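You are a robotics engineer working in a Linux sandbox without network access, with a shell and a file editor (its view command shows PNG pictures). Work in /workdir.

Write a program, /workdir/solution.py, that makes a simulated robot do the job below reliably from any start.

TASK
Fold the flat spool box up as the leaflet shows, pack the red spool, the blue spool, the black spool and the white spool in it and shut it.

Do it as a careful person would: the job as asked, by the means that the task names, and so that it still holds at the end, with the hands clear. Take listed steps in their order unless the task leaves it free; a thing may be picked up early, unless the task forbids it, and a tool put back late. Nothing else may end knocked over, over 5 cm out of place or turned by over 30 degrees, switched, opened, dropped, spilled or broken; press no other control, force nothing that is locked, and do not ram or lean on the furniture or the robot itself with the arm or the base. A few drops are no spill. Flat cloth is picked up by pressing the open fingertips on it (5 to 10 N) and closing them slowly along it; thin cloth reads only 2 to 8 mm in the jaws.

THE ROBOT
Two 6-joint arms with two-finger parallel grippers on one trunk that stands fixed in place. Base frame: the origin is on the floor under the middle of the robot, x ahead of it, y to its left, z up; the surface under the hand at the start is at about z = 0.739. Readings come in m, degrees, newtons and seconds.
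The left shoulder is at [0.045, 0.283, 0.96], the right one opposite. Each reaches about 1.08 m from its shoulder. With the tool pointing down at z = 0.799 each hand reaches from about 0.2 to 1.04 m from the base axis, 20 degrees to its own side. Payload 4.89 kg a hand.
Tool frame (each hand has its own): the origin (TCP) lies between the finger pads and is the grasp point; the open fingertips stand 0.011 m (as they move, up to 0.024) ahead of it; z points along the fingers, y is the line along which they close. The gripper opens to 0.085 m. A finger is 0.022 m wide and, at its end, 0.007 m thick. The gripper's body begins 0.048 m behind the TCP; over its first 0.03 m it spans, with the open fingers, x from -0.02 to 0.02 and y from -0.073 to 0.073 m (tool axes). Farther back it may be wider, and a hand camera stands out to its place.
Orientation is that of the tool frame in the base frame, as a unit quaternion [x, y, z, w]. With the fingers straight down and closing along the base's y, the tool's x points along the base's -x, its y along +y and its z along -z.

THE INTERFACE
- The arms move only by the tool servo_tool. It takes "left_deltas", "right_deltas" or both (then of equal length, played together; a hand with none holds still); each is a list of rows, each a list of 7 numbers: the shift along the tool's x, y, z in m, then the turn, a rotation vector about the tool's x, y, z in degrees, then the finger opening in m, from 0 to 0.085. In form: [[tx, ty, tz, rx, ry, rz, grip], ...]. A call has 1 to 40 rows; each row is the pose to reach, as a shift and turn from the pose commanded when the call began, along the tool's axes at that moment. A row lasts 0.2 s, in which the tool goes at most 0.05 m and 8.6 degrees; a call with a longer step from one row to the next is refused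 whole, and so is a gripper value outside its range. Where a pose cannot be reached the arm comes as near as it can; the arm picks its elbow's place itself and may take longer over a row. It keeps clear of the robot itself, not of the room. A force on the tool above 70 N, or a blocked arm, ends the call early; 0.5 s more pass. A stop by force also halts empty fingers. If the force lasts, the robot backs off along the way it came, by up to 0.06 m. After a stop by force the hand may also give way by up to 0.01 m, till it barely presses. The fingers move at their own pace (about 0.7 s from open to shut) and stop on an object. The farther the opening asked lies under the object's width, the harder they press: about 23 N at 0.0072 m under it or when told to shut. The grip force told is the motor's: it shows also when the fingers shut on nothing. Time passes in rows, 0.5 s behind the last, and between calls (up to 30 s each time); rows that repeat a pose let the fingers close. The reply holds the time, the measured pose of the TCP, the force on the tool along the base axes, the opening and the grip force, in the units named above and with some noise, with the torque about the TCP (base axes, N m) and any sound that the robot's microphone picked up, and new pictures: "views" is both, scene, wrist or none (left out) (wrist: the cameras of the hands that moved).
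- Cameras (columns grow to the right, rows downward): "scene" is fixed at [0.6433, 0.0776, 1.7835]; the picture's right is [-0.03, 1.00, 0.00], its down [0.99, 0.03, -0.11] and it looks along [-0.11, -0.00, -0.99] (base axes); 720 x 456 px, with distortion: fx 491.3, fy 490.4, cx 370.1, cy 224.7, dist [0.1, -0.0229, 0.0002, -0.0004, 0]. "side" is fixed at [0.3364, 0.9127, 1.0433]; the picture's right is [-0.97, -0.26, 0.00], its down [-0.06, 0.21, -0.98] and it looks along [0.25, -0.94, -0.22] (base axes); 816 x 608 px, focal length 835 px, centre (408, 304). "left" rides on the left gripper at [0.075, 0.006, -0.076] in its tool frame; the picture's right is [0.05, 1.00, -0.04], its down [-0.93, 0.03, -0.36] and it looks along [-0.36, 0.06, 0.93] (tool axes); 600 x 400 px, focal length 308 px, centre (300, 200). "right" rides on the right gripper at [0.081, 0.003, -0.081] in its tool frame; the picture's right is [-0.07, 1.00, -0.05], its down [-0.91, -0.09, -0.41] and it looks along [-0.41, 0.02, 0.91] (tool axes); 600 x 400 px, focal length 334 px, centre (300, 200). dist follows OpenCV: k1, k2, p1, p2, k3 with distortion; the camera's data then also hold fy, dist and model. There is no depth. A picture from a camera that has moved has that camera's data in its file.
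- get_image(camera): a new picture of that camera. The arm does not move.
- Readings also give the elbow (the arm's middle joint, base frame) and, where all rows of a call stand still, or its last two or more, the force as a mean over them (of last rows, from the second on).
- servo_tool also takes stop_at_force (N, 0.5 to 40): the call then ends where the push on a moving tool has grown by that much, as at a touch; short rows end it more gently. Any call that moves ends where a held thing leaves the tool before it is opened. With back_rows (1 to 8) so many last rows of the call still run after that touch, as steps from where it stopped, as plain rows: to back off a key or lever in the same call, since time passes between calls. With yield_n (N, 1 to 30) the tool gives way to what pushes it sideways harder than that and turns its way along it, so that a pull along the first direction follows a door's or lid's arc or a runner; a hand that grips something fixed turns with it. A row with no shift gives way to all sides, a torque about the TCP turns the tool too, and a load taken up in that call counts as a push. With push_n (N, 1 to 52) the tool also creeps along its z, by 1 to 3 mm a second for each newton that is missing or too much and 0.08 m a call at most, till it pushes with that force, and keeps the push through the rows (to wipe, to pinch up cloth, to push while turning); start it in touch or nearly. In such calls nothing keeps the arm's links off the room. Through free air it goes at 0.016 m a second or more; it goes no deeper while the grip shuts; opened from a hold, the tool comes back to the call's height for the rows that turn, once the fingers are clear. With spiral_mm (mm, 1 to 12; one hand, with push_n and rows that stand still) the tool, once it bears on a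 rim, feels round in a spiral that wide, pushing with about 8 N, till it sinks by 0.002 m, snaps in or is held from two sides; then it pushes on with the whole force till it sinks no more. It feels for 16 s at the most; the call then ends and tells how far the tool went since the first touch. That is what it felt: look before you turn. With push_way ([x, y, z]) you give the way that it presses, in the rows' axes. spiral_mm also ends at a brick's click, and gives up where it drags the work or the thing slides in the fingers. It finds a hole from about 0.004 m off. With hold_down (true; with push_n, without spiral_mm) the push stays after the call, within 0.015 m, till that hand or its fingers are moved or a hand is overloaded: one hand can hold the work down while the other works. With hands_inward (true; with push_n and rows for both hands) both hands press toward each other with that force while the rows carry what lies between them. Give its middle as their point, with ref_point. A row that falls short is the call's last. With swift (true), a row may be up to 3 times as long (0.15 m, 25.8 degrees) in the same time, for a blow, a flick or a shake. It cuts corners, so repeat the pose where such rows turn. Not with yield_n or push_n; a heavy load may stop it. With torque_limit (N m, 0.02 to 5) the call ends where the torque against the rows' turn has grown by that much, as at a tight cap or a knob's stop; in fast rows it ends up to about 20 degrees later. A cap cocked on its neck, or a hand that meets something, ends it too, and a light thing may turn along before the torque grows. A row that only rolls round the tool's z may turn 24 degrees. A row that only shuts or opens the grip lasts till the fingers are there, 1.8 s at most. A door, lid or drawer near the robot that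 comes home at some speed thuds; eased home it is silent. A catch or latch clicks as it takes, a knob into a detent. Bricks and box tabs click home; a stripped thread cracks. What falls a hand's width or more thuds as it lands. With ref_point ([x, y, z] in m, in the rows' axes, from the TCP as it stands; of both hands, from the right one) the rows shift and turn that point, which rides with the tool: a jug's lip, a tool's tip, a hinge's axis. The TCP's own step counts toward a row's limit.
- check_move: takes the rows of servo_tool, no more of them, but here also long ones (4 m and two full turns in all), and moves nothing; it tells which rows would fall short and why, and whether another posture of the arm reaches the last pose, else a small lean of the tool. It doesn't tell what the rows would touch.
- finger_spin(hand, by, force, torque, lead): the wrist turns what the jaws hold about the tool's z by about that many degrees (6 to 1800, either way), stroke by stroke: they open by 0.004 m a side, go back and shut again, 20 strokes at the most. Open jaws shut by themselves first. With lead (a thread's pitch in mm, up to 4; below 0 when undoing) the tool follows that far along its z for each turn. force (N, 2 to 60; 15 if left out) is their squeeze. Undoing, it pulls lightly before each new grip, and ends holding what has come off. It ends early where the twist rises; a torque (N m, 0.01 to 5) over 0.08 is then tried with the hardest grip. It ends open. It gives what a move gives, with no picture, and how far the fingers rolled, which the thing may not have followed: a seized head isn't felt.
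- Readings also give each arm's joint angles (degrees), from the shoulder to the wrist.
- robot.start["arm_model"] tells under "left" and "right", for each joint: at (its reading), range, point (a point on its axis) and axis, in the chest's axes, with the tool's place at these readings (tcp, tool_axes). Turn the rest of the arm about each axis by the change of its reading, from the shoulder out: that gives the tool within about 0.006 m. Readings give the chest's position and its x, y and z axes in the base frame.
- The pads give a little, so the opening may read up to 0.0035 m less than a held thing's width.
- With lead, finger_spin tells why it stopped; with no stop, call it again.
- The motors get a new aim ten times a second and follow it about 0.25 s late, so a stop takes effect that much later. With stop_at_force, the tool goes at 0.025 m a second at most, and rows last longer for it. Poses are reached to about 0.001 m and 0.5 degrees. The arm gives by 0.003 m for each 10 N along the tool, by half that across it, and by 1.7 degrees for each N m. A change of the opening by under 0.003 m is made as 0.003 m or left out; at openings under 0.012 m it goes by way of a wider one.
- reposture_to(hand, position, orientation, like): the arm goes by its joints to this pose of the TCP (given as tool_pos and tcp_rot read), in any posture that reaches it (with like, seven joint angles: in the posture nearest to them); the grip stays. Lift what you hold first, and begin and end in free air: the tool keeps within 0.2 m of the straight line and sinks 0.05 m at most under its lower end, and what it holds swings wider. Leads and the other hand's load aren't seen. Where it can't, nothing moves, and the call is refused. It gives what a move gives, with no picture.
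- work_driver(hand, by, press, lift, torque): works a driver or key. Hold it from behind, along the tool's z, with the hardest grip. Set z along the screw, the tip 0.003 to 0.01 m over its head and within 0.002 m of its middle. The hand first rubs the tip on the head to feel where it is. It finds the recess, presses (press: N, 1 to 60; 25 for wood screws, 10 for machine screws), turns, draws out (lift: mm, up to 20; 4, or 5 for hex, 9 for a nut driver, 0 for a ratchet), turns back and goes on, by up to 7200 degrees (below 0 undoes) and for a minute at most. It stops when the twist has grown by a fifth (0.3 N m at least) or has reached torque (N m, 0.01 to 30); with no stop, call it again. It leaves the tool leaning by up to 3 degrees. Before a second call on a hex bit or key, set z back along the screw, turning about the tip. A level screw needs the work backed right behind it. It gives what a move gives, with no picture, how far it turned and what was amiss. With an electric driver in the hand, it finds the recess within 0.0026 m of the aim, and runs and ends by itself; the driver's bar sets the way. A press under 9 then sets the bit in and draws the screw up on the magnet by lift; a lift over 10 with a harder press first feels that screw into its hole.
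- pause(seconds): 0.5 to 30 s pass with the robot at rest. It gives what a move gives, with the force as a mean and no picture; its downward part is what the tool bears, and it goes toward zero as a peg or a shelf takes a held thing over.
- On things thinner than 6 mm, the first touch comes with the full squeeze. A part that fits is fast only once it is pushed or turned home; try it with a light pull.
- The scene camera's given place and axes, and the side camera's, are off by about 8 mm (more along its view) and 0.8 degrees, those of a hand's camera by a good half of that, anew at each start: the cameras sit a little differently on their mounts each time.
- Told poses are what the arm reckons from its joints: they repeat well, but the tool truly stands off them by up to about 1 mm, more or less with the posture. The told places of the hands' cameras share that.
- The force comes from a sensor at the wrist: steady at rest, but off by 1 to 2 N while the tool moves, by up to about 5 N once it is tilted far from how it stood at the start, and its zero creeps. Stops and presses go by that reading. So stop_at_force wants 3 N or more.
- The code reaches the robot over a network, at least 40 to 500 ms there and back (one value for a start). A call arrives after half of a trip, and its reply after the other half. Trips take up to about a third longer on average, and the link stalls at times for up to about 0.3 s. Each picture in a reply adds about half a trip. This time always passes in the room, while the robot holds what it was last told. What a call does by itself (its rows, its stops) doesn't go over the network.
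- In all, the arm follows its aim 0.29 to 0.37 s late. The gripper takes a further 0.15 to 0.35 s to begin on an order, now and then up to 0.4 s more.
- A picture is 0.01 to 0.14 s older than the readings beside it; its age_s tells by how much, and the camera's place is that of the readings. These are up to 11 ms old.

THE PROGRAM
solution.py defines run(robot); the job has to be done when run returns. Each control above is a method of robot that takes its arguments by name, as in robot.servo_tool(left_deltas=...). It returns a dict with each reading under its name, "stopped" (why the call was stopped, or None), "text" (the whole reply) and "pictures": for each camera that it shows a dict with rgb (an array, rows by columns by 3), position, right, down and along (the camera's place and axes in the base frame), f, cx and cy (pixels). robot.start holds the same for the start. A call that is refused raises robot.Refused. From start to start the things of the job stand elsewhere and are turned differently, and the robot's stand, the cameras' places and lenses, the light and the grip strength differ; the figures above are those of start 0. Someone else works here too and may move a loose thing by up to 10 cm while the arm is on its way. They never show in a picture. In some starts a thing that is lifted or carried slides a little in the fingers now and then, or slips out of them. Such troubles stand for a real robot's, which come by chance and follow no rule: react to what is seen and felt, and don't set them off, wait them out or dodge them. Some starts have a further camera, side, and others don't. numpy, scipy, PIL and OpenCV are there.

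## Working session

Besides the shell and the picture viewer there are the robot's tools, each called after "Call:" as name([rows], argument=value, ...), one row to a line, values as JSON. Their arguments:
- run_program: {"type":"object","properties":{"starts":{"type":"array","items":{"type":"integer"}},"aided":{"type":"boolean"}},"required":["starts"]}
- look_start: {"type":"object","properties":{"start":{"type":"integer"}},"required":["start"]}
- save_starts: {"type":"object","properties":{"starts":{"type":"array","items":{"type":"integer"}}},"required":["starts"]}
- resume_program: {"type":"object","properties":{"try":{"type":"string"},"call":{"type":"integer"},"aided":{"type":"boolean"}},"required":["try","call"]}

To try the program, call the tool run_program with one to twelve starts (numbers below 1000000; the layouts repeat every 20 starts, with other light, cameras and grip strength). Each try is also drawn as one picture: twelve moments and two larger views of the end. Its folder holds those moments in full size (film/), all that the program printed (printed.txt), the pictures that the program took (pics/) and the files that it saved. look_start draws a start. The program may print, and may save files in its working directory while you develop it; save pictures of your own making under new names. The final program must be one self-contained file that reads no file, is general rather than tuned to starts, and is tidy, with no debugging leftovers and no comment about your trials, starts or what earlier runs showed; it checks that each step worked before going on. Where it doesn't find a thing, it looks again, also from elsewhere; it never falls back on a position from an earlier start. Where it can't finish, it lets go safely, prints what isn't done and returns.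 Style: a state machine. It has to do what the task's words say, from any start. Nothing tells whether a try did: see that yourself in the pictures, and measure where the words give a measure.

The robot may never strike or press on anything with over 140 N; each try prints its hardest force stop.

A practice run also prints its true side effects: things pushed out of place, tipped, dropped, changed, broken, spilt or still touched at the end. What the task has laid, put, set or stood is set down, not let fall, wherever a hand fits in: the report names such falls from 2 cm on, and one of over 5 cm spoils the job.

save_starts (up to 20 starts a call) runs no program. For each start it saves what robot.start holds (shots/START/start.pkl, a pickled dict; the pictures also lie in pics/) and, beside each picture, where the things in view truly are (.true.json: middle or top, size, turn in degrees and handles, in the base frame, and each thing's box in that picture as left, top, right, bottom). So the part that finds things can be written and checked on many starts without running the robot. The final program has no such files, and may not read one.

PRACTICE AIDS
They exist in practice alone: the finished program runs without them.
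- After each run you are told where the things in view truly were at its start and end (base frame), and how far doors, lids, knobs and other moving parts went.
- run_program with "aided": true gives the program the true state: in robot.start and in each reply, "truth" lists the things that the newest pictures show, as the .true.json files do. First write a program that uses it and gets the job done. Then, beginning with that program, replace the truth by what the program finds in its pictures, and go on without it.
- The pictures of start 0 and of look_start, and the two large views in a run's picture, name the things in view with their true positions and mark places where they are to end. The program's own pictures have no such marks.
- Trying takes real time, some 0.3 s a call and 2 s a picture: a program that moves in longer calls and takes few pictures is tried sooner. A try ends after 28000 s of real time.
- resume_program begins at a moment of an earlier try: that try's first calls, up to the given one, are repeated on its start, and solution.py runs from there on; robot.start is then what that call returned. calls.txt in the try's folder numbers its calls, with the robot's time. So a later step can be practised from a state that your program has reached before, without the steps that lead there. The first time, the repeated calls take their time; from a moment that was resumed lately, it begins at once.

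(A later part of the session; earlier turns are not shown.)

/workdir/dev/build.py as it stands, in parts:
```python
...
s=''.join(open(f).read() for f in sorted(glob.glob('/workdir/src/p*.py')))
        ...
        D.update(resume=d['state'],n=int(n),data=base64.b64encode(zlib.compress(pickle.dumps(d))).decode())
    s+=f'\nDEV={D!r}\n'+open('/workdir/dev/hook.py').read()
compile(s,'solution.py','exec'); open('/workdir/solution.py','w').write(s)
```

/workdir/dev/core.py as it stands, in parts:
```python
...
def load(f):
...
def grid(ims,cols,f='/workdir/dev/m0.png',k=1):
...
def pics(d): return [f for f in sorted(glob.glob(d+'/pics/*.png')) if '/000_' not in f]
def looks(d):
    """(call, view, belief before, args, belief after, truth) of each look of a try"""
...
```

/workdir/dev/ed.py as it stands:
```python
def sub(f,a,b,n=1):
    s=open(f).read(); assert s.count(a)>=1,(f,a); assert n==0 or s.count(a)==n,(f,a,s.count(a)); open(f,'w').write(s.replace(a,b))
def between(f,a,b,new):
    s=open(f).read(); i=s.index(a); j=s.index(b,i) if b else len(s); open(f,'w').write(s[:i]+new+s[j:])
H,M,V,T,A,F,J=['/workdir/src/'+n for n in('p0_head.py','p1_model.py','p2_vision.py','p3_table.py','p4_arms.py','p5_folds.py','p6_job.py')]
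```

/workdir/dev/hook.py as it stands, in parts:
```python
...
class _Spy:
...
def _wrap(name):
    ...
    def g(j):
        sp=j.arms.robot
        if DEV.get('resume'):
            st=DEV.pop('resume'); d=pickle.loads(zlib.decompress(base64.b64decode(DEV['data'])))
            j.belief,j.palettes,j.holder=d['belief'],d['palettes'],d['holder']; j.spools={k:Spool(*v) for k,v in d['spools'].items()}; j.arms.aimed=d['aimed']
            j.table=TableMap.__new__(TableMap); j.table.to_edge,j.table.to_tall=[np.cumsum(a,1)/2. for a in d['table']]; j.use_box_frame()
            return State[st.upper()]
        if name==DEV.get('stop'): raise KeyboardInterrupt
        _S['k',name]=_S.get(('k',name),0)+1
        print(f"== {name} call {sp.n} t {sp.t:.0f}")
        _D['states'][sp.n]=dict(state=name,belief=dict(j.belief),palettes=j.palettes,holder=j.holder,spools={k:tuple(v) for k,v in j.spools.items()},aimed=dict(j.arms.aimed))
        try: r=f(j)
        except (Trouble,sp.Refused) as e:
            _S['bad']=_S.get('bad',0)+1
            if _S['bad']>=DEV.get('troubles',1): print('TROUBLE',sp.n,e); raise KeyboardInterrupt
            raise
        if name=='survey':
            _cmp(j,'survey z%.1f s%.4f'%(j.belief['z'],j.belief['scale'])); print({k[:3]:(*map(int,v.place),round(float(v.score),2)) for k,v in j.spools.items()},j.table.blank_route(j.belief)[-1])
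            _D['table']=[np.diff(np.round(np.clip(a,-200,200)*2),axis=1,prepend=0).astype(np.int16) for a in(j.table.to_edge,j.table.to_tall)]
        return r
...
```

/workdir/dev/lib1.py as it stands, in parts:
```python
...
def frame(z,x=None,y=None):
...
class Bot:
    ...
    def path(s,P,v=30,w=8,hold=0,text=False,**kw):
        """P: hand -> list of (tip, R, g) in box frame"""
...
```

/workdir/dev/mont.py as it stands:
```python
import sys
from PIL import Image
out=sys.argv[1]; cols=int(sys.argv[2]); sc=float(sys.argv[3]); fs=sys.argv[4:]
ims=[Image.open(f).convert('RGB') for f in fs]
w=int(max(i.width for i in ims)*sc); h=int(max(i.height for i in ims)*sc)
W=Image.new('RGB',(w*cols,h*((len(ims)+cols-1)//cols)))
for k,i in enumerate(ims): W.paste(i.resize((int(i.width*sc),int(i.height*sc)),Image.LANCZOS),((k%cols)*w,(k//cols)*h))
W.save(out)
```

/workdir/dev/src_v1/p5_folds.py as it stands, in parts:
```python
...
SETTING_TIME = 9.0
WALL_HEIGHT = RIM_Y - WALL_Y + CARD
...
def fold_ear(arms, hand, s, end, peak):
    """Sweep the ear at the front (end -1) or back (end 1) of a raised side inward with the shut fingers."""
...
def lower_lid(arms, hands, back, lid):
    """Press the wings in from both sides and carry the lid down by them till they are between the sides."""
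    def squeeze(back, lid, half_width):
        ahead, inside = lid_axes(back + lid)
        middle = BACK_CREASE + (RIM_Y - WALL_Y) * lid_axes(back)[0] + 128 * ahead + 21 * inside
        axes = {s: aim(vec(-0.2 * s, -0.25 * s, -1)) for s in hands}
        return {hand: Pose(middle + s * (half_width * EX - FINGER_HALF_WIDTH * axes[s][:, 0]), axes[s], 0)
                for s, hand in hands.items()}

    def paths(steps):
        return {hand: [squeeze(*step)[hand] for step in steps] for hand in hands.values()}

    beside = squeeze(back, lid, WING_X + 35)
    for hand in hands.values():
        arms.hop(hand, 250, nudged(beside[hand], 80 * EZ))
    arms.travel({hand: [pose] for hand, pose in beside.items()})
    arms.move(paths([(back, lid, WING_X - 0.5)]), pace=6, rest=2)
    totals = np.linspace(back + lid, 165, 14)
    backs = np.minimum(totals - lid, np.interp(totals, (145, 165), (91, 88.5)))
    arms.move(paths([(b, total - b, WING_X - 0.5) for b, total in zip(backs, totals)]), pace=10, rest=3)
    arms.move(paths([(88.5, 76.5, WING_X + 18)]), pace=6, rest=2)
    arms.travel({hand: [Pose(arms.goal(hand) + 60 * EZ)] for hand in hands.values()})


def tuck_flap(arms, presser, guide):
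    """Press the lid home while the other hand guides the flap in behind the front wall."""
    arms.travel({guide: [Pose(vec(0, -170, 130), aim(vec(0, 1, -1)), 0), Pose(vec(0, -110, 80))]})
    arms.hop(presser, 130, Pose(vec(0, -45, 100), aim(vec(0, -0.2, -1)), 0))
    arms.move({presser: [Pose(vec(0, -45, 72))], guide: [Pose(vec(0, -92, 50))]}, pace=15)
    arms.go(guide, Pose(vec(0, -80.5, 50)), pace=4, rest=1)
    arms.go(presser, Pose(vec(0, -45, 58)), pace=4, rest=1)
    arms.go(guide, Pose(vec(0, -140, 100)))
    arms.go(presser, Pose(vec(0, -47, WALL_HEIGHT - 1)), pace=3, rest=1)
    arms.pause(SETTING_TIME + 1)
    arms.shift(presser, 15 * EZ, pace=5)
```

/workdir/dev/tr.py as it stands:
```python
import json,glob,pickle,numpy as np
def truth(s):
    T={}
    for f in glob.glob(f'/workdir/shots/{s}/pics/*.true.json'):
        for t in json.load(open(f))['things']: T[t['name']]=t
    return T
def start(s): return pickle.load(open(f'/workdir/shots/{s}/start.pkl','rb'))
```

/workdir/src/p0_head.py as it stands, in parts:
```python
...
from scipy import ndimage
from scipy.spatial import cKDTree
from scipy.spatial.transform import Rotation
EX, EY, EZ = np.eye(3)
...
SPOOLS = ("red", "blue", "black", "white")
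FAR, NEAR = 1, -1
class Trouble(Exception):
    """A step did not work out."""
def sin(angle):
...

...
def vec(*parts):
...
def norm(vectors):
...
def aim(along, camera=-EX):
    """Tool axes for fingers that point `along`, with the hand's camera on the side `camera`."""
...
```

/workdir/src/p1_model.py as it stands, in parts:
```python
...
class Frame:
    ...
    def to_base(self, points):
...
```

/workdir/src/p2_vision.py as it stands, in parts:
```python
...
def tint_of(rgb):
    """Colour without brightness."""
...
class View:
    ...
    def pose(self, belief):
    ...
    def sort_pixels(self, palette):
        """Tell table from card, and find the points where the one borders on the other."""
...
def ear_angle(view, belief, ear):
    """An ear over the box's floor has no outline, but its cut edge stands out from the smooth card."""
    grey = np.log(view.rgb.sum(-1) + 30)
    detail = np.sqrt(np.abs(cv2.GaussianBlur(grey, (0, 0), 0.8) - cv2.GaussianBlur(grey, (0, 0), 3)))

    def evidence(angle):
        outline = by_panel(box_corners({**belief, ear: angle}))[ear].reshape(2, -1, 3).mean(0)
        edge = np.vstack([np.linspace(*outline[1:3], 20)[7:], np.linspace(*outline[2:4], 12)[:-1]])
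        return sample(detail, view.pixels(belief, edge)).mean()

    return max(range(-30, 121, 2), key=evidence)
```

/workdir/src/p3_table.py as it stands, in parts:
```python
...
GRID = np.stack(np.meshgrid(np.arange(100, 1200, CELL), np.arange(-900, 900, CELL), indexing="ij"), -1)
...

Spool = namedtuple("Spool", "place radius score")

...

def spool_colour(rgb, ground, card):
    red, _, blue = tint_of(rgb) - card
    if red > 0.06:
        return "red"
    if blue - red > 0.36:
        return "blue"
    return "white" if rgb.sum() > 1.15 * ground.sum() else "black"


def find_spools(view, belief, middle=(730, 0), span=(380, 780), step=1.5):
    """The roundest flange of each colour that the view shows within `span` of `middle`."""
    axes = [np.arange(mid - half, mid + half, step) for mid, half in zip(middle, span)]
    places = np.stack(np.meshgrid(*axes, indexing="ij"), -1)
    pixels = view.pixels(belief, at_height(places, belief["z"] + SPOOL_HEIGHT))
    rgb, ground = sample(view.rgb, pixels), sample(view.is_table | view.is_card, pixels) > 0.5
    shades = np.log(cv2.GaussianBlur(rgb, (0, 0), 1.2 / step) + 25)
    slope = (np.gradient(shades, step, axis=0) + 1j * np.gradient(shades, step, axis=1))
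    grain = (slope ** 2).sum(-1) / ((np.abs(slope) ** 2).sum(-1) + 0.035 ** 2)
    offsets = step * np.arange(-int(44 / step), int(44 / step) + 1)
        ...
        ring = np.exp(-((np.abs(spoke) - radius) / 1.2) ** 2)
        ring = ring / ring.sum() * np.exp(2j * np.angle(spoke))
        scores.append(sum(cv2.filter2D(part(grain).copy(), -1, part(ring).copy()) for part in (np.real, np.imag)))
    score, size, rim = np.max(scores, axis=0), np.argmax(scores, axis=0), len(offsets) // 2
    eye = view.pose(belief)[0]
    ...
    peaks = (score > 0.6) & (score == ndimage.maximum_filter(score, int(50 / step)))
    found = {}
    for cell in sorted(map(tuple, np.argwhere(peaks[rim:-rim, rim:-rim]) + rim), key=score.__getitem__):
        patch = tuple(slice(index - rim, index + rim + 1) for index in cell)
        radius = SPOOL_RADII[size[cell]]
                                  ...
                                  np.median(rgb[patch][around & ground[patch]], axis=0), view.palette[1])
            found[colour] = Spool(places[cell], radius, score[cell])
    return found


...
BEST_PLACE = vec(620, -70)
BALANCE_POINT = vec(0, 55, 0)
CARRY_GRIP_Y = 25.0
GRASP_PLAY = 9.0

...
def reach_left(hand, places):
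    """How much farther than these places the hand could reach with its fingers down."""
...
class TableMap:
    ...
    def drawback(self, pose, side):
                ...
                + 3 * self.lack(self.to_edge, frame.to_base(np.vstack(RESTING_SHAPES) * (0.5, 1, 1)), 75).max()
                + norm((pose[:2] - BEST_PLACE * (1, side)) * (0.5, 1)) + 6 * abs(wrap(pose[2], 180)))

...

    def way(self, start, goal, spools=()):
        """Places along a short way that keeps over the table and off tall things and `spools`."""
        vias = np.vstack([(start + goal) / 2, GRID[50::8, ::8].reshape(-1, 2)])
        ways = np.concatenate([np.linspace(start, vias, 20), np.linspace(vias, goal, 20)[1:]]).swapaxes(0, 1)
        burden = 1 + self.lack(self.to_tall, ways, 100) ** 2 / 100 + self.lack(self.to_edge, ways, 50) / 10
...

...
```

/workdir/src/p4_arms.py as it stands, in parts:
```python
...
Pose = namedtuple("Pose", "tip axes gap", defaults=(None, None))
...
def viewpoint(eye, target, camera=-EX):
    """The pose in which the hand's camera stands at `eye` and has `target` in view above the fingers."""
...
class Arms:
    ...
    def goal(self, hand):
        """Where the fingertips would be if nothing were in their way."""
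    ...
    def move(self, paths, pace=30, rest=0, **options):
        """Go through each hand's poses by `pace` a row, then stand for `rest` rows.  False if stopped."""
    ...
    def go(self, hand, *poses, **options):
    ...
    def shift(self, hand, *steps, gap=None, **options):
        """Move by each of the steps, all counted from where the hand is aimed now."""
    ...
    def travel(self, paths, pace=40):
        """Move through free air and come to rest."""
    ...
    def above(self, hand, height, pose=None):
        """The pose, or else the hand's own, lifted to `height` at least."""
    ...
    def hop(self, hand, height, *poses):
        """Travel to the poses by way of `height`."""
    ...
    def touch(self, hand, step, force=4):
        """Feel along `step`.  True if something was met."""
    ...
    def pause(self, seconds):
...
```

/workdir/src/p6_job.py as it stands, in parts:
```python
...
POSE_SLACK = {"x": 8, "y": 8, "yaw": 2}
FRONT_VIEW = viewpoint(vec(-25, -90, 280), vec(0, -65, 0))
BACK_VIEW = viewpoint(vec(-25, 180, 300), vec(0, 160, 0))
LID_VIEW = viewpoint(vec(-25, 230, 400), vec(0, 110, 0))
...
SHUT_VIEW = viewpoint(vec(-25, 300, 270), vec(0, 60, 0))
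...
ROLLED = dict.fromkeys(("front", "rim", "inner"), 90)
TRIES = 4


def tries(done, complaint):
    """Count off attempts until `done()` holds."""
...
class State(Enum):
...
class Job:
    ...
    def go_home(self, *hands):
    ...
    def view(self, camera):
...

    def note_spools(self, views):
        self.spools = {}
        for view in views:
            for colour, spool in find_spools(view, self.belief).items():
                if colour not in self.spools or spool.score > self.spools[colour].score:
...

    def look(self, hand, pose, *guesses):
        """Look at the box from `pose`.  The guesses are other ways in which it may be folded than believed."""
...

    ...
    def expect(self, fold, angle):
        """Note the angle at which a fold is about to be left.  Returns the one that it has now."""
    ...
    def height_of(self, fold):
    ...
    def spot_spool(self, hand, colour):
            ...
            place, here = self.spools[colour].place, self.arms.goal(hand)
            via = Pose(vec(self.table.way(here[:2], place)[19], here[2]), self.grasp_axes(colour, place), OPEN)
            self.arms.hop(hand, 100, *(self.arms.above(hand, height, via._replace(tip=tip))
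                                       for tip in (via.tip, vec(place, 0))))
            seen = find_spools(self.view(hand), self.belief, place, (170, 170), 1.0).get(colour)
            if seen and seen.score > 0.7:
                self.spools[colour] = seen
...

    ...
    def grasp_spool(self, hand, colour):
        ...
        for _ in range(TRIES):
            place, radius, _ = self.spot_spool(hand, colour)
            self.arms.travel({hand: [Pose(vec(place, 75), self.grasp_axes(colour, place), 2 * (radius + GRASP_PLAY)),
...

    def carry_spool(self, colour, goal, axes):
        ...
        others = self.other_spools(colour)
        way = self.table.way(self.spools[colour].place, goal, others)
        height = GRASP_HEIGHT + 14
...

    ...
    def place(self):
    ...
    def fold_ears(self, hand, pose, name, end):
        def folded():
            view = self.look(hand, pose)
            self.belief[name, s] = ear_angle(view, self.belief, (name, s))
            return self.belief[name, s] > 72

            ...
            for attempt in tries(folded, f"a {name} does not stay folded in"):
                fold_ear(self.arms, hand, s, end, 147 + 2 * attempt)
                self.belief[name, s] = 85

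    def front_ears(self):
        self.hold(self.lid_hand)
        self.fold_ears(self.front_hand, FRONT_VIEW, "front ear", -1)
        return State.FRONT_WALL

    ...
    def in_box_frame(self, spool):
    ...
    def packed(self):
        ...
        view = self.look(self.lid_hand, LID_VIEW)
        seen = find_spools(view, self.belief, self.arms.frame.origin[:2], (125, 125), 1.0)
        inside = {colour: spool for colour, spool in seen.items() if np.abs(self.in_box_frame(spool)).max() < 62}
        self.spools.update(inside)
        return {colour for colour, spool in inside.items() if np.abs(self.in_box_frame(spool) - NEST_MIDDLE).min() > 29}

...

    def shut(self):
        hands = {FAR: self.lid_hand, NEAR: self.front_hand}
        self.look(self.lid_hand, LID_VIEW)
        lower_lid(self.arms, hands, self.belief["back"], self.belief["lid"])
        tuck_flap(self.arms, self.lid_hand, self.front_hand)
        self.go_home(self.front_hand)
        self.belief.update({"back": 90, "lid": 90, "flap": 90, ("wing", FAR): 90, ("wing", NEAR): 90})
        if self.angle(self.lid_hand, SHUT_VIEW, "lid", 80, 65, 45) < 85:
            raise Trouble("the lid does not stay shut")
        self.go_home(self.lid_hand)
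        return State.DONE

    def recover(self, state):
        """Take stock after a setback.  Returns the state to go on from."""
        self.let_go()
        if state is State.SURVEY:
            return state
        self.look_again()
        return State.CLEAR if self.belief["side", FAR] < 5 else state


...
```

```bash
cd /workdir && for s in 0 12 1 7; do grep "crimp_flap" runs/034_start$s/log.txt | sed -n 4,7p | cut -c1-110; done; cd dev; cat > t6.py <<'E'
from core import *
import core
rows=[];ims=[]
_sc=core.spool_colour
for d in sorted(glob.glob('../runs/03[34]_*')):
    D=pickle.load(open(d+'/dev.pkl','rb')); S=list(D['states'].values())
    if len(S)<2: continue
    b,pal=S[1]['belief'],S[1]['palettes']
    for f in pics(d)[:5]:
        v=load(f); v.sort_pixels(pal[v.camera]); L=[]
        def sc(rgb,g,c): r=_sc(rgb,g,c); L.append((r,rgb,(tint_of(rgb)-c)[[0,2]],rgb.sum()/g.sum(),(v.palette[0]-c)[[0,2]])); return r
        core.spool_colour=sc; F=find_spools(v,b)
        rows+=[(d[-7:],f[-13:-4])+l for l in L]
        if '034_start17' in d: ims.append(v.rgb[...,::-1].astype(np.uint8)); print(f[-13:],[(l[0],l[1].astype(int),l[2]) for l in L])
pickle.dump(rows,open('rows.pkl','wb'))
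for c in SPOOLS:
    R=np.array([[*r[4],r[5]] for r in rows if r[2]==c]); print(c,len(R),np.percentile(R,[0,3,50,97,100],axis=0).T.round(2).tolist())
grid([ims[0],ims[2],ims[4]],3,k=.7)
E
python3 t6.py
```

```text
242 638 crimp_flap ser l[ -0.2 212.7 132.8] F[-3.4 0.4 1.7] g22.4 H[ 0 -1 35]  
243 639 crimp_flap ser l[ 0.3 212.7 130.5] F[-0.9 0.7 1.5] g18.9 H[ 0 -1 35]  
244 641 crimp_flap ser l[ 0.9 212.4 128.6] F[ 0.9 -0.1 0.7] g13.2 H[ 0 0 35]  
245 651 crimp_flap pau l[ 0.8 212.2 128.4] F[-1.6 -1.8 0.6] g14.9 r[ 0. -4.8 3.2] F[-0.1 -0.6 35. ] g0.0  
244 673 crimp_flap ser l[ 0.1 212.1 134.4] F[-5.1 3.5 2.9] g21.6 H[ 0 1 34] stopped in row 3 (left hand): the 
245 675 crimp_flap ser l[ -0.5 212.3 132.9] F[-2.3 4.1 3. ] g16.8 H[ 0 1 34]  
246 677 crimp_flap ser l[ -0.8 212.2 130.2] F[-2.7 4.5 3. ] g13.6 H[ 0 1 34]  
247 687 crimp_flap pau l[ -0.9 212.2 130.1] F[-3.2 4.3 3. ] g13.6 r[-0.1 -5.4 2.6] F[-0.2 1.1 34.2] g0.0  
237 605 crimp_flap ser l[ 0. 215.1 130.5] F[-0.4 2.8 -1.1] g22.5 H[ 0 0 34]  
238 606 crimp_flap ser l[ -0.2 215. 127.7] F[-0.2 2.6 -0.1] g16.8 H[ 0 0 34]  
239 608 crimp_flap ser l[ -0.1 215.6 125.4] F[-3.8 2.8 -0.2] g12.9 H[ 0 0 33]  
240 617 crimp_flap pau l[ 0.5 215.3 125.4] F[-2.4 2.2 -0.7] g12.9 r[-0.5 -5.8 3. ] F[ 0.6 0.4 33.9] g0.0  
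246 595 crimp_flap ser r[ -0.1 212.6 133.9] F[-0.8 0.6 2.6] g22.2 H[-1 1 35]  
247 596 crimp_flap ser r[ -0.4 212.8 130.7] F[-0.7 1.1 2.9] g17.9 H[ 0 1 35]  
248 597 crimp_flap ser r[ 0. 212.7 128.5] F[-2.2 0.5 2. ] g14.0 H[ 0 1 35]  
249 607 crimp_flap pau l[-2.1 -6.2 3. ] F[-0.5 1.1 35.7] g0.0 r[ 0.1 212.6 128.5] F[-1.5 0.3 2.1] g14.0  
002_scene.png [('blue', array([ 52, 107, 182]), array([-0.25,  0.25], dtype=float32)), ('black', array([62, 60, 64]), array([-0.07,  0.07], dtype=float32)), ('red', array([206,  62,  82]), array([ 0.18, -0.04], dtype=float32)), ('white', array([239, 226, 229]), array([-0.06,  0.06], dtype=float32))]
/004_left.png [('black', array([ 99,  97, 103]), array([-0.07,  0.07], dtype=float32))]
005_right.png [('red', array([253,  90,  88]), array([ 0.19, -0.06], dtype=float32)), ('white', array([254, 254, 254]), array([-0.06,  0.07], dtype=float32))]
/007_left.png [('blue', array([ 58, 114, 201]), array([-0.24,  0.26], dtype=float32)), ('black', array([54, 53, 56]), array([-0.07,  0.07], dtype=float32))]
008_right.png [('white', array([246, 250, 247]), array([-0.06,  0.07], dtype=float32)), ('white', array([254, 162, 168]), array([0.04, 0.02], dtype=float32))]
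red 38 [[0.13, 0.14, 0.19, 0.25, 0.28], [-0.12, -0.12, -0.07, -0.03, -0.02], [0.91, 0.93, 1.14, 1.51, 1.61]]
blue 29 [[-0.31, -0.3, -0.23, -0.18, -0.18], [0.19, 0.21, 0.26, 0.34, 0.37], [0.9, 1.02, 1.28, 1.47, 1.49]]
black 55 [[-0.1, -0.09, -0.07, 0.02, 0.03], [-0.02, -0.02, 0.07, 0.1, 0.11], [0.32, 0.4, 0.72, 1.11, 1.13]]
white 46 [[-0.08, -0.08, -0.06, 0.03, 0.04], [0.0, 0.0, 0.07, 0.08, 0.09], [1.17, 1.21, 2.23, 2.88, 2.99]]
```

View /workdir/dev/m0.png

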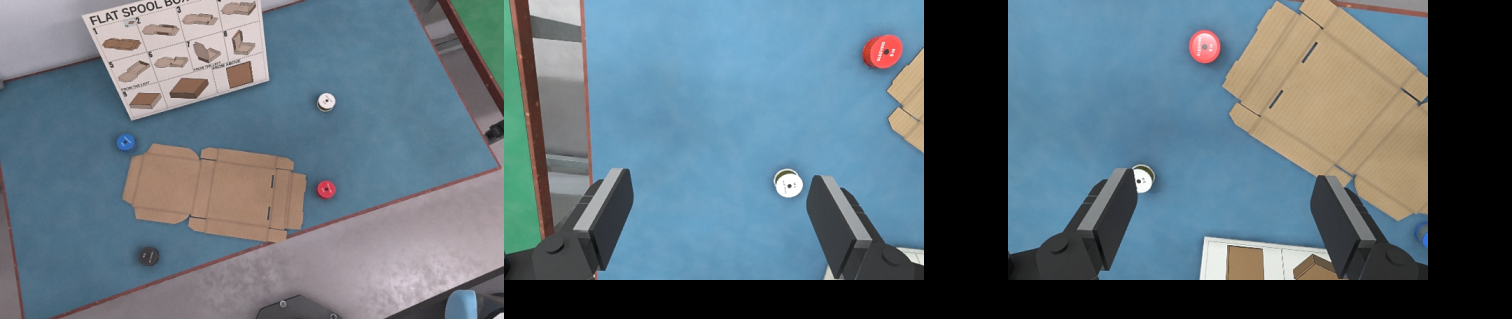

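```bash
cd /workdir && python3 - <<'E'
import sys; sys.path.insert(0,'dev')
from ed import *
sub(H,"from scipy.spatial import cKDTree","from scipy.optimize import linear_sum_assignment\nfrom scipy.spatial import cKDTree")
sub(V,"range(-30, 121, 2)","range(-30, 91, 2)")
sub(T,'"place radius score")','"place radius score colour")')
between(T,"def spool_colour","def find_spools",'''def spool_colour(rgb, ground, card):
    """The colour of a flange, or None if it is that of the card."""
    red, green, blue = tint_of(rgb) - card
    if red - green > 0.06:
        return "red"
    if blue - red > 0.3:
        return "blue"
    if blue - red < 0.05:
        return None
    return "white" if rgb.sum() > 1.15 * ground.sum() else "black"


''')
sub(T,'"""The roundest flange of each colour that the view shows within `span` of `middle`."""','"""The round flanges that the view shows within `span` of `middle`."""')
sub(T,'''    found = {}
    for cell in sorted(map(tuple, np.argwhere(peaks[rim:-rim, rim:-rim]) + rim), key=score.__getitem__):''','''    found = []
    for cell in map(tuple, np.argwhere(peaks[rim:-rim, rim:-rim]) + rim):''')
sub(T,'''            found[colour] = Spool(places[cell], radius, score[cell])
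    return found
''','''            if colour or score[cell] > 0.9:
                found.append(Spool(places[cell], radius, score[cell], colour))
    return sorted(found, key=lambda spool: -spool.score)


def name_spools(sightings):
    """Give each colour to one place.  Glare can wash a colour out, so all views have a vote."""
    groups = []
    for spool in sorted(sightings, key=lambda spool: -spool.score):
        for group in groups:
            if norm(group[0].place - spool.place) < 35:
                group.append(spool)
                break
        else:
            groups.append([spool])
    votes = np.array([[sum((spool.score - 0.55) * (1 if spool.colour == colour else 0.2) for spool in group)
                       for group in groups] for colour in SPOOLS])
    return {SPOOLS[row]: groups[column][0] for row, column in zip(*linear_sum_assignment(votes, maximize=True))
            if votes[row, column] > 0.2}


def recognise(colour, sightings, spools):
    """The sighting at this spool's place, or else one of its colour that is no other spool."""
    def is_at(seen, name):
        return norm(seen.place - spools[name].place) < 15

    sure = [seen for seen in sightings if seen.score > 0.7]
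    moved = [seen for seen in sure if seen.colour == colour and not any(is_at(seen, name) for name in spools)]
    return next(iter([seen for seen in sure if is_at(seen, colour)] + moved), None)
''')
sub(T,'''    def way(self, start, goal, spools=()):
        """Places along a short way that keeps over the table and off tall things and `spools`."""
        vias = np.vstack([(start + goal) / 2, GRID[50::8, ::8].reshape(-1, 2)])
''','''    def way(self, hand, start, goal, spools=()):
        """Places along a short way that keeps over the table and off tall things and `spools`."""
        vias = GRID[50::8, ::8]
        vias = np.vstack([(start + goal) / 2, vias[reach_left(hand, vias) > 0]])
''')
sub(T,'''                + norm((pose[:2] - BEST_PLACE''','''                + 4 * max(0, -reach_left("left" if side > 0 else "right", frame.to_base(FARTHEST_WORK)[:2]))
                + norm((pose[:2] - BEST_PLACE''')
sub(T,"BALANCE_POINT = vec(0, 55, 0)\n","BALANCE_POINT = vec(0, 55, 0)\nFARTHEST_WORK = vec(125, 45, 0)\n")
# folds
sub(F,"aim(vec(-0.2 * s, -0.25 * s, -1))","aim(vec(-0.2 * s, -0.3 * s, -1))")
sub(F,"arms.travel({hand: [Pose(arms.goal(hand) + 60 * EZ)] for hand in hands.values()})","arms.travel({hand: [arms.above(hand, 110)] for hand in hands.values()})")
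between(F,"def tuck_flap",None,'''def tuck_flap(arms, presser, guide, flap):
    """Press the lid home while the other hand guides the flap in behind the front wall."""
    arms.hop(guide, 130, Pose(vec(0, -170, 130), aim(vec(0, 1, -1)), 0), Pose(vec(0, -110, 80)))
    arms.hop(presser, 130, Pose(vec(0, -45, 100), aim(vec(0, -0.2, -1)), 0))
    arms.move({presser: [Pose(vec(0, -45, 72))], guide: [Pose(vec(0, -94, 50))]}, pace=15)
    for further in (0, 2.5, 5):
        arms.go(guide, Pose(vec(0, further - 80 + 13 * sin(103 - flap), 49.5)), pace=4, rest=1)
        if not arms.touch(presser, -15 * EZ, 9):
            break
        arms.go(presser, Pose(vec(0, -45, 72)), pace=5)
    else:
        raise Trouble("the flap does not go in behind the front wall")
    arms.go(guide, Pose(vec(0, -140, 100)))
    arms.go(presser, Pose(vec(0, -49, WALL_HEIGHT - 1)), pace=3, stop_at_force=15)
    arms.pause(SETTING_TIME + 1)
    arms.shift(presser, 15 * EZ, pace=5)

''')
# job
sub(J,"FRONT_VIEW = viewpoint(vec(-25, -90, 280), vec(0, -65, 0))","FRONT_VIEW = viewpoint(vec(-25, -90, 280), vec(0, -65, 0))\nEAR_VIEW = viewpoint(vec(-25, -45, 250), vec(0, -25, 0))")
sub(J,'self.fold_ears(self.front_hand, FRONT_VIEW,','self.fold_ears(self.front_hand, EAR_VIEW,')
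sub(J,'''            self.belief[name, s] = ear_angle(view, self.belief, (name, s))
''','''            if self.belief[name, s] > 0:
                self.belief[name, s] = ear_angle(view, self.belief, (name, s))
''')
sub(J,'''                fold_ear(self.arms, hand, s, end, 147 + 2 * attempt)
                self.belief[name, s] = 85
''','''                self.expect((name, s), 85)
                fold_ear(self.arms, hand, s, end, 147 + 2 * attempt)
''')
between(J,"    def note_spools","    def look(self",'''    def note_spools(self, views):
        self.spools = name_spools([spool for view in views for spool in find_spools(view, self.belief)])

''')
sub(J,"self.table.way(here[:2], place)","self.table.way(hand, here[:2], place)")
sub(J,"self.table.way(self.spools[colour].place, goal, others)","self.table.way(self.carrier, self.spools[colour].place, goal, others)")
sub(J,'''            seen = find_spools(self.view(hand), self.belief, place, (170, 170), 1.0).get(colour)
            if seen and seen.score > 0.7:''','''            seen = recognise(colour, find_spools(self.view(hand), self.belief, place, (170, 170), 1.0), self.spools)
            if seen:''')
sub(J,"place, radius, _ = self.spot_spool","place, radius, *_ = self.spot_spool")
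sub(J,'''        seen = find_spools(view, self.belief, self.arms.frame.origin[:2], (125, 125), 1.0)
        inside = {colour: spool for colour, spool in seen.items() if np.abs(self.in_box_frame(spool)).max() < 62}
''','''        sightings = [spool for spool in find_spools(view, self.belief, self.arms.frame.origin[:2], (125, 125), 1.0)
                     if np.abs(self.in_box_frame(spool)).max() < 62]
        inside = {colour: seen for colour in self.spools if (seen := recognise(colour, sightings, self.spools))}
''')
between(J,"    def shut(self)","    def recover",'''    def shut(self):
        def is_shut():
            if self.belief["lid"] < 15:
                self.look(self.lid_hand, LID_VIEW)
            else:
                self.look(self.lid_hand, SHUT_VIEW, *(lid_folds(*pair) for pair in LID_STAGES))
            return self.belief["back"] + self.belief["lid"] > 176

        for _ in tries(is_shut, "the lid does not stay shut"):
            back, lid = self.belief["back"], self.belief["lid"]
            if back + lid < 155:
                self.belief.update(lid_folds(90, 72))
                lower_lid(self.arms, {FAR: self.lid_hand, NEAR: self.front_hand}, back, lid)
            tuck_flap(self.arms, self.lid_hand, self.front_hand, self.belief["flap"])
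            self.belief.update(lid_folds(90, 90))
            self.go_home(self.front_hand)
        self.go_home(self.lid_hand)
        return State.DONE

''')
sub(J,"TRIES = 4\n",'''LID_STAGES = ((90, 90), (90, 80), (90, 70), (80, 50), (50, 45), (36, 4))
TRIES = 4


def lid_folds(back, lid):
    """The folds of a lid that is partly shut; near the end the sides hold its wings upright."""
    return {"back": back, "lid": lid, **{("wing", s): 87 if back + lid > 155 else 58 for s in (FAR, NEAR)}}
''')
sub('dev/hook.py',"j.spools={k:Spool(*v) for k,v in d['spools'].items()}","j.spools={k:Spool(*v[:3],k) for k,v in d['spools'].items()}")
E
cd dev; cat > t6.py <<'E'
from core import *
for d in sorted(glob.glob('../runs/03[34]_*')):
    D=pickle.load(open(d+'/dev.pkl','rb')); S=list(D['states'].values())
    if len(S)<2: continue
    b,pal=S[1]['belief'],S[1]['palettes']
    L=[s for f in pics(d)[:5] for v in [load(f)] for s in find_spools(v.sort_pixels(pal[v.camera]),b)]
    N=name_spools(L)
    o=[(k,v.place.astype(int).tolist()) for k,v in N.items() if k not in S[1]['spools'] or norm(v.place-S[1]['spools'][k][0])>3]
    print(d[-11:],len(N),o,'stray',[(s.colour,round(float(s.score),2)) for s in L if s.colour not in N or norm(N[s.colour].place-s.place)>35],end=' ')
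    X=[x for x in looks(d) if x[4]['flap']>70 and x[4]['lid']<15 and x[0]<=max(n for n,s in D['states'].items() if s['state'] in('shut','survey'))]
    X=[x for x in X if x[0] in D['states'] and D['states'][x[0]]['state']=='shut']
    if X: n,v,_,_,b,_=X[0]; print('inbox',[(s.colour,round(float(s.score),2)) for s in find_spools(v,b,(b['x'],b['y']),(125,125),1.0)],end='')
    print()
E
python3 t6.py; cd ..; grep -h "== shut" runs/034_start{12,1,4}/printed.txt; python3 dev/build.py troubles=2 resume=034_start12:322
```

```text
033_start17 4 [] stray [] 
033_start19 4 [] stray [('black', 0.69), ('black', 0.61)] inbox [('blue', 1.19), ('red', 1.17), ('white', 1.17), ('black', 0.95)]
/033_start5 4 [] stray [] 
/034_start0 4 [] stray [('white', 1.13)] inbox [('white', 1.22), ('red', 1.19), ('blue', 1.16), ('black', 0.97)]
/034_start1 4 [] stray [] inbox [('white', 1.22), ('blue', 1.2), ('red', 1.19), ('black', 1.02)]
034_start12 4 [] stray [] inbox [('red', 1.19), ('blue', 1.18), ('white', 1.17), ('black', 0.97)]
034_start17 4 [('white', [740, -316])] stray [] 
/034_start2 4 [('black', [494, 357])] stray [('black', 0.72), ('white', 1.18)] 
/034_start3 4 [] stray [] 
/034_start4 4 [] stray [] inbox [('blue', 1.15), ('red', 1.14), ('white', 0.93), ('black', 0.85)]
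/034_start5 4 [] stray [] 
/034_start7 4 [] stray [('black', 0.76)] inbox [('white', 1.22), ('blue', 1.19), ('red', 1.18), ('black', 0.83)]
/034_start8 4 [] stray [] 
== shut call 322 t 852
== shut call 351 t 919
== shut call 302 t 742
== shut call 323 t 786
== shut call 321 t 766
== shut call 342 t 810
```

Call:
resume_program(try="034_start12", call=322, aided=true)

```text
start 12: the program ran to its end; ended at 920 s after 24 calls; force stops 0; side effects: none; picture: runs/035_start12/film.png
truly, at the start (base frame, m): flat spool box middle [0.635, 0.108, 0.737], turned -9.0 degrees; red spool middle [0.616, -0.148, 0.747], turned -87.0 degrees; flat spool box inside top [0.635, 0.11, 0.739], turned -9.0 degrees; blue spool middle [0.889, 0.515, 0.747], turned 79.0 degrees; black spool middle [0.684, -0.114, 0.747], turned -88.0 degrees; white spool middle [0.693, 0.461, 0.747], turned 106.0 degrees; flat spool box inner wall middle [0.612, -0.042, 0.737], turned to 0.0 degrees (shut 90.0, open 0.0); flat spool box wall top middle [0.615, -0.02, 0.737], turned to 0.0 degrees (shut 90.0, open 0.0); flat spool box front wall middle [0.619, 0.003, 0.737], turned to -0.0 degrees (shut 90.0, open 0.0); flat spool box right front ear middle [0.718, -0.013, 0.737], turned to 0.0 degrees (shut 90.0, open 0.0); flat spool box lid flap middle [0.681, 0.408, 0.737], turned to 0.0 degrees (shut 90.0, open 0.0); flat spool box left front ear middle [0.519, 0.017, 0.737], turned to 0.0 degrees (shut 90.0, open 0.0); flat spool box left lid wing middle [0.576, 0.329, 0.737], turned to 0.0 degrees (shut 90.0, open 0.0); flat spool box right side middle [0.735, 0.093, 0.737], turned to 0.0 degrees (shut 90.0, open 0.0); flat spool box lid middle [0.666, 0.313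, 0.737], turned to 0.0 degrees (shut 90.0, open 0.0); flat spool box left side middle [0.535, 0.123, 0.737], turned to 0.0 degrees (shut 90.0, open 0.0)
truly, at the end (base frame, m): flat spool box inside top [0.678, -0.068, 0.739], turned -1.0 degrees
truly, parts that move: flat spool box inner wall turns from 90 (shut) to 0 (open) degrees: 0 at the start, 0 to 105.2 on the way, 97.6 at the end; flat spool box wall top turns from 90 (shut) to 0 (open) degrees: 0 at the start, 0 to 93.2 on the way, 81.3 at the end; flat spool box front wall turns from 90 (shut) to 0 (open) degrees: -0 at the start, -0 to 91.3 on the way, 89.3 at the end; flat spool box right front ear turns from 90 (shut) to 0 (open) degrees: 0 at the start, -17.7 to 144.8 on the way, 89.5 at the end; flat spool box lid flap turns from 90 (shut) to 0 (open) degrees: 0 at the start, 0 to 148.8 on the way, 90.6 at the end; flat spool box left front ear turns from 90 (shut) to 0 (open) degrees: 0 at the start, -31.7 to 142 on the way, 89.5 at the end; flat spool box left lid wing turns from 90 (shut) to 0 (open) degrees: 0 at the start, 0 to 99.9 on the way, 86.9 at the end; flat spool box right side turns from 90 (shut) to 0 (open) degrees: 0 at the start, 0 to 142.2 on the way, 88.9 at the end
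................................................................................................................................................................................................................................................................................................................................................................................................................................................................................................................................................................................................................................................................................................................................................................................................................................................................................................................................................................................................................................................................................................................................................................................................................................................................................................................................................................................................................................................................................................................................................................................................................................................................................................................................................................................................................................................................................................................................................................................................................................................................................................................................................................................................................................................................................................................................................................................................................................................................................................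...................................................................................................
```

```bash
cd /workdir && grep -v '^\.\.\.' runs/035_start12/printed.txt | cut -c1-260; grep tuck runs/035_start12/log.txt | cut -c1-140; python3 dev/mont.py dev/m0.png 2 0.8 $(ls runs/035_start12/pics/*left.png | tail -1) $(ls runs/035_start12/pics/*s[ic]*.png | tail -2| head -1)
```

```text
== shut call 322 t 0
323 look sup[390, 'c0.92'] err[-0.3 0.9 -0.1] at[678.2 -71.1 359.5] front=91/89 rim=89/81 inner=90/98 back=34 lid=6/4 flap=87/83 side+=90/88 wing+=61/55 frontE+=90/90 backE+=84 side-=88 wing-=55/55 frontE-=90/90 backE-=86
343 look sup[197, 197, 197, 198, 114, 95, 125, 'c0.82'] err[ 1.2 -0.3 0.4] at[677.1 -69.6 358.9] back=100/91 lid=90/90 wing+=87/87 backE+=84/91 side-=89/89 wing-=87/87 backE-=86/91
The box is folded, packed and shut.
end 344 919.4
332 883 tuck_flap ser r[ -0.1 -110.5 80.3] F[ 0.8 -0.3 0.6] g0.0  
333 885 tuck_flap ser l[ -0.3 -45. 99.2] F[ 0. -0.2 -0.4] g0.0  
334 887 tuck_flap ser l[ 0.2 -45.6 73.5] F[-0.5 -0.7 1.7] g0.0 r[ 0.1 -93.6 50. ] F[ 0.8 -0.8 1.6] g0.0  
335 889 tuck_flap ser r[ -0. -76.7 49.4] F[ 0.9 -1.9 0.4] g0.0  
336 890 tuck_flap ser l[ 0.1 -45.3 58.9] F[-1.1 0.8 3.6] g0.0  
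337 892 tuck_flap ser r[ -0.1 -139.9 100.2] F[1.6 0. 0.3] g0.0  
338 894 tuck_flap ser l[ 0.3 -49. 43. ] F[0.4 1.9 3.3] g0.0  
339 905 tuck_flap pau l[ 0.3 -49.1 41.8] F[-0.2 -0.3 0.9] g0.0 r[ -0. -139.5 99.9] F[1.4 0. 0.4] g0.0  
340 907 tuck_flap ser l[ 0.4 -48.8 55.9] F[-0.3 -0.5 -0.5] g0.0  
```

View /workdir/dev/m0.png

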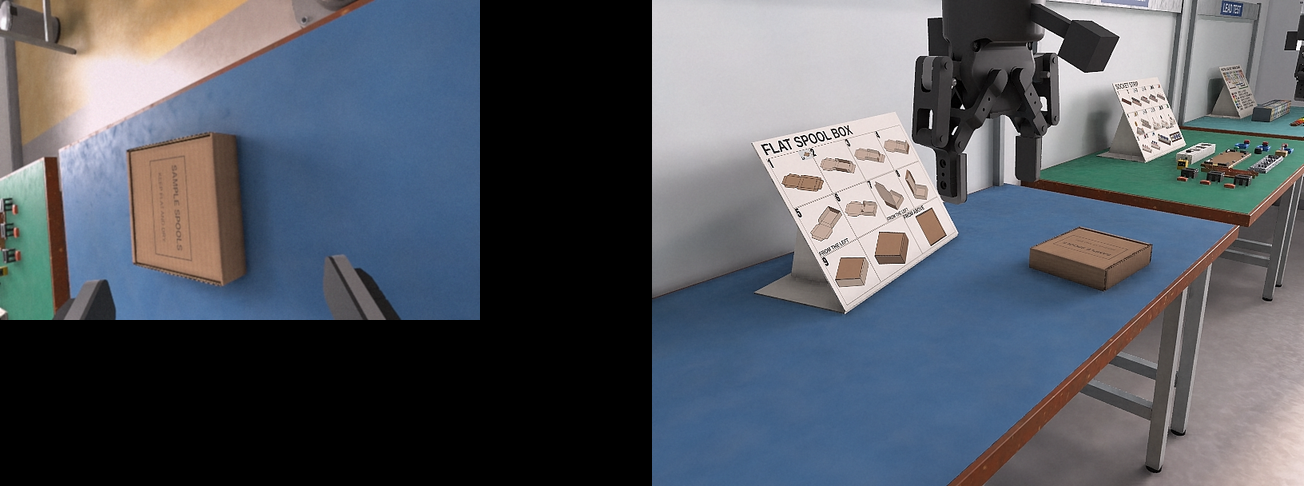

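```bash
cd /workdir && python3 - <<'E'
import sys; sys.path.insert(0,'dev')
from ed import *
sub(J,'return self.belief["back"] + self.belief["lid"] > 176','return self.height_of("lid") < WALL_HEIGHT + 4')
E
python3 dev/build.py troubles=2
```

```text
(no output)
```

Call:
run_program(starts=[22,23,28,37,21,24,6,9,10,11], aided=true)

```text
start 22: the program ran to its end; ended at 545 s after 235 calls; force stops 1, the hardest at 70 N; side effects: reel box is still touched; picture: runs/036_start22/film.png
truly, at the start (base frame, m): flat spool box middle [0.637, 0.029, 0.749], turned 168.0 degrees; red spool middle [0.757, -0.225, 0.76], turned 15.0 degrees; flat spool box inside top [0.637, 0.027, 0.75], turned 168.0 degrees; blue spool middle [0.772, -0.398, 0.76], turned -24.0 degrees; black spool middle [0.494, 0.359, 0.76], turned -44.0 degrees; white spool middle [0.647, 0.305, 0.76], turned 11.0 degrees; flat spool box lid middle [0.595, -0.174, 0.749], turned to 0.0 degrees (shut 90.0, open 0.0); flat spool box left lid wing middle [0.685, -0.195, 0.749], turned to 0.0 degrees (shut 90.0, open 0.0); flat spool box lid flap middle [0.576, -0.269, 0.749], turned to 0.0 degrees (shut 90.0, open 0.0); flat spool box back wall middle [0.616, -0.075, 0.749], turned to -0.0 degrees (shut 90.0, open 0.0); flat spool box right lid wing middle [0.505, -0.158, 0.749], turned to 0.0 degrees (shut 90.0, open 0.0); flat spool box left back ear middle [0.715, -0.095, 0.749], turned to 0.0 degrees (shut 90.0, open 0.0); flat spool box right back ear middle [0.517, -0.054, 0.749], turned to 0.0 degrees (shut 90.0, open 0.0); flat spool box right front ear middle [0.56, 0.155, 0.749], turned to 0.0 degrees (shut 90.0, open 0.0); flat spool box left side middle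 [0.736, 0.008, 0.749], turned to 0.0 degrees (shut 90.0, open 0.0); flat spool box right side middle [0.538, 0.05, 0.749], turned to 0.0 degrees (shut 90.0, open 0.0)
truly, at the end (base frame, m): flat spool box middle [0.623, 0.07, 0.749], turned -179.0 degrees; red spool middle [0.506, 0.27, 0.76], turned 1.0 degrees; flat spool box inside top [0.623, 0.068, 0.75], turned -179.0 degrees; blue spool middle [0.808, 0.301, 0.76], turned -23.0 degrees; black spool middle [0.494, 0.359, 0.76], turned -44.0 degrees; white spool middle [0.717, 0.304, 0.76], turned 11.0 degrees; flat spool box back wall middle [0.624, -0.036, 0.749], turned to 0.0 degrees (shut 90.0, open 0.0); flat spool box inner wall middle [0.622, 0.2, 0.78], turned to 1.4 degrees (shut 90.0, open 0.0); flat spool box wall top middle [0.622, 0.196, 0.758], turned to 68.7 degrees (shut 90.0, open 0.0); flat spool box left back ear middle [0.713, -0.034, 0.767], turned to -10.9 degrees (shut 90.0, open 0.0); flat spool box right back ear middle [0.533, -0.035, 0.767], turned to -21.3 degrees (shut 90.0, open 0.0); flat spool box front wall middle [0.622, 0.176, 0.752], turned to 8.3 degrees (shut 90.0, open 0.0); flat spool box right side middle [0.54, 0.069, 0.768], turned to 84.6 degrees (shut 90.0, open 0.0); flat spool box left side middle [0.707, 0.071, 0.768], turned to 81.8 degrees (shut 90.0, open 0.0); flat spool box left front ear middle [0.683, 0.156, 0.772], turned to 85.2 degrees (shut 90.0, open 0.0); flat spool box right front ear middle [0.563, 0.155, 0.771], turned to 84.1 degrees (shut 90.0, open 0.0)
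truly, parts that move: flat spool box lid turns from 90 (shut) to 0 (open) degrees: 0 at the start, 0 to 0 on the way, -0 at the end; flat spool box left lid wing turns from 90 (shut) to 0 (open) degrees: 0 at the start, 0 to 0 on the way, 0 at the end; flat spool box lid flap turns from 90 (shut) to 0 (open) degrees: 0 at the start, 0 to 0 on the way, 0 at the end; flat spool box back wall turns from 90 (shut) to 0 (open) degrees: -0 at the start, -0 to -0 on the way, 0 at the end; flat spool box right lid wing turns from 90 (shut) to 0 (open) degrees: 0 at the start, 0 to 0 on the way, 0 at the end; flat spool box left back ear turns from 90 (shut) to 0 (open) degrees: 0 at the start, -25.2 to 0 on the way, -10.9 at the end; flat spool box right back ear turns from 90 (shut) to 0 (open) degrees: 0 at the start, -43.6 to 0 on the way, -21.3 at the end; flat spool box right front ear turns from 90 (shut) to 0 (open) degrees: 0 at the start, -43.6 to 142.2 on the way, 84.1 at the end
.........................................................................................................................................................................................................................................................................................................................................................................................................................................................................................................................................................................................................................................................................................................................................................................................................................................................................................................................................................................................................................................................................................................................................................................................................................................................................................................................................................................................................................................................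..........................................................................................................................................................................................................................................................................................................................................................................................................................................................................................................................................................................................................................................................................................................................................................................................................................................................................................................................................................................................................................................................................................................................................

start 23: the program ran to its end; ended at 767 s after 325 calls; force stops 0; side effects: none; picture: runs/036_start23/film.png
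truly, at the start (base frame, m): flat spool box middle [0.53, 0.004, 0.737], turned 15.0 degrees; red spool middle [0.594, 0.386, 0.748], turned 104.0 degrees; flat spool box inside top [0.529, 0.006, 0.738], turned 15.0 degrees; blue spool middle [0.809, -0.15, 0.748], turned 151.0 degrees; black spool middle [0.681, -0.221, 0.748], turned 6.0 degrees; white spool middle [0.702, 0.457, 0.748], turned 113.0 degrees; flat spool box inner wall middle [0.568, -0.143, 0.737], turned to 0.0 degrees (shut 90.0, open 0.0); flat spool box wall top middle [0.563, -0.121, 0.737], turned to 0.0 degrees (shut 90.0, open 0.0); flat spool box front wall middle [0.557, -0.099, 0.737], turned to -0.0 degrees (shut 90.0, open 0.0); flat spool box left front ear middle [0.46, -0.126, 0.737], turned to 0.0 degrees (shut 90.0, open 0.0); flat spool box lid middle [0.477, 0.204, 0.737], turned to 0.0 degrees (shut 90.0, open 0.0); flat spool box right lid wing middle [0.565, 0.23, 0.737], turned to 0.0 degrees (shut 90.0, open 0.0); flat spool box lid flap middle [0.452, 0.298, 0.737], turned to 0.0 degrees (shut 90.0, open 0.0); flat spool box right front ear middle [0.655, -0.074, 0.737], turned to 0.0 degrees (shut 90.0, open 0.0); flat spool box back wall middle [0.503, 0.107, 0.737], turned to -0.0 degrees (shut 90.0, open 0.0); flat spool box left lid wing middle [0.387, 0.184, 0.737], turned to 0.0 degrees (shut 90.0, open 0.0)
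truly, at the end (base frame, m): flat spool box middle [0.625, -0.069, 0.737], turned -1.0 degrees; flat spool box inside top [0.625, -0.067, 0.738], turned -1.0 degrees
truly, parts that move: flat spool box inner wall turns from 90 (shut) to 0 (open) degrees: 0 at the start, 0 to 109.6 on the way, 95.4 at the end; flat spool box wall top turns from 90 (shut) to 0 (open) degrees: 0 at the start, 0 to 97.6 on the way, 83.5 at the end; flat spool box front wall turns from 90 (shut) to 0 (open) degrees: -0 at the start, -0 to 91.1 on the way, 89.2 at the end; flat spool box left front ear turns from 90 (shut) to 0 (open) degrees: 0 at the start, -32.9 to 144.4 on the way, 89.5 at the end; flat spool box lid turns from 90 (shut) to 0 (open) degrees: 0 at the start, -2.1 to 89.7 on the way, 89.7 at the end; flat spool box right lid wing turns from 90 (shut) to 0 (open) degrees: 0 at the start, 0 to 99.2 on the way, 86.9 at the end; flat spool box lid flap turns from 90 (shut) to 0 (open) degrees: 0 at the start, 0 to 155.2 on the way, 92.4 at the end; flat spool box right front ear turns from 90 (shut) to 0 (open) degrees: 0 at the start, -25.6 to 139.9 on the way, 89.5 at the end
..................................................................................................................................................................................................................................................................................................................................................................................................................................................................................................................................................................................................................................................................................................................................................................................................................................................................................................................................................................................................................................................................................................................................................................................................................................................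.................................................................................................................................................................................................................................................................................................................................................................................................................................................................................................................................................................................................................................................................................................................................................................................................................................................................................................................................................................................................................................................................................................................................................................................................................................................................................................................................................

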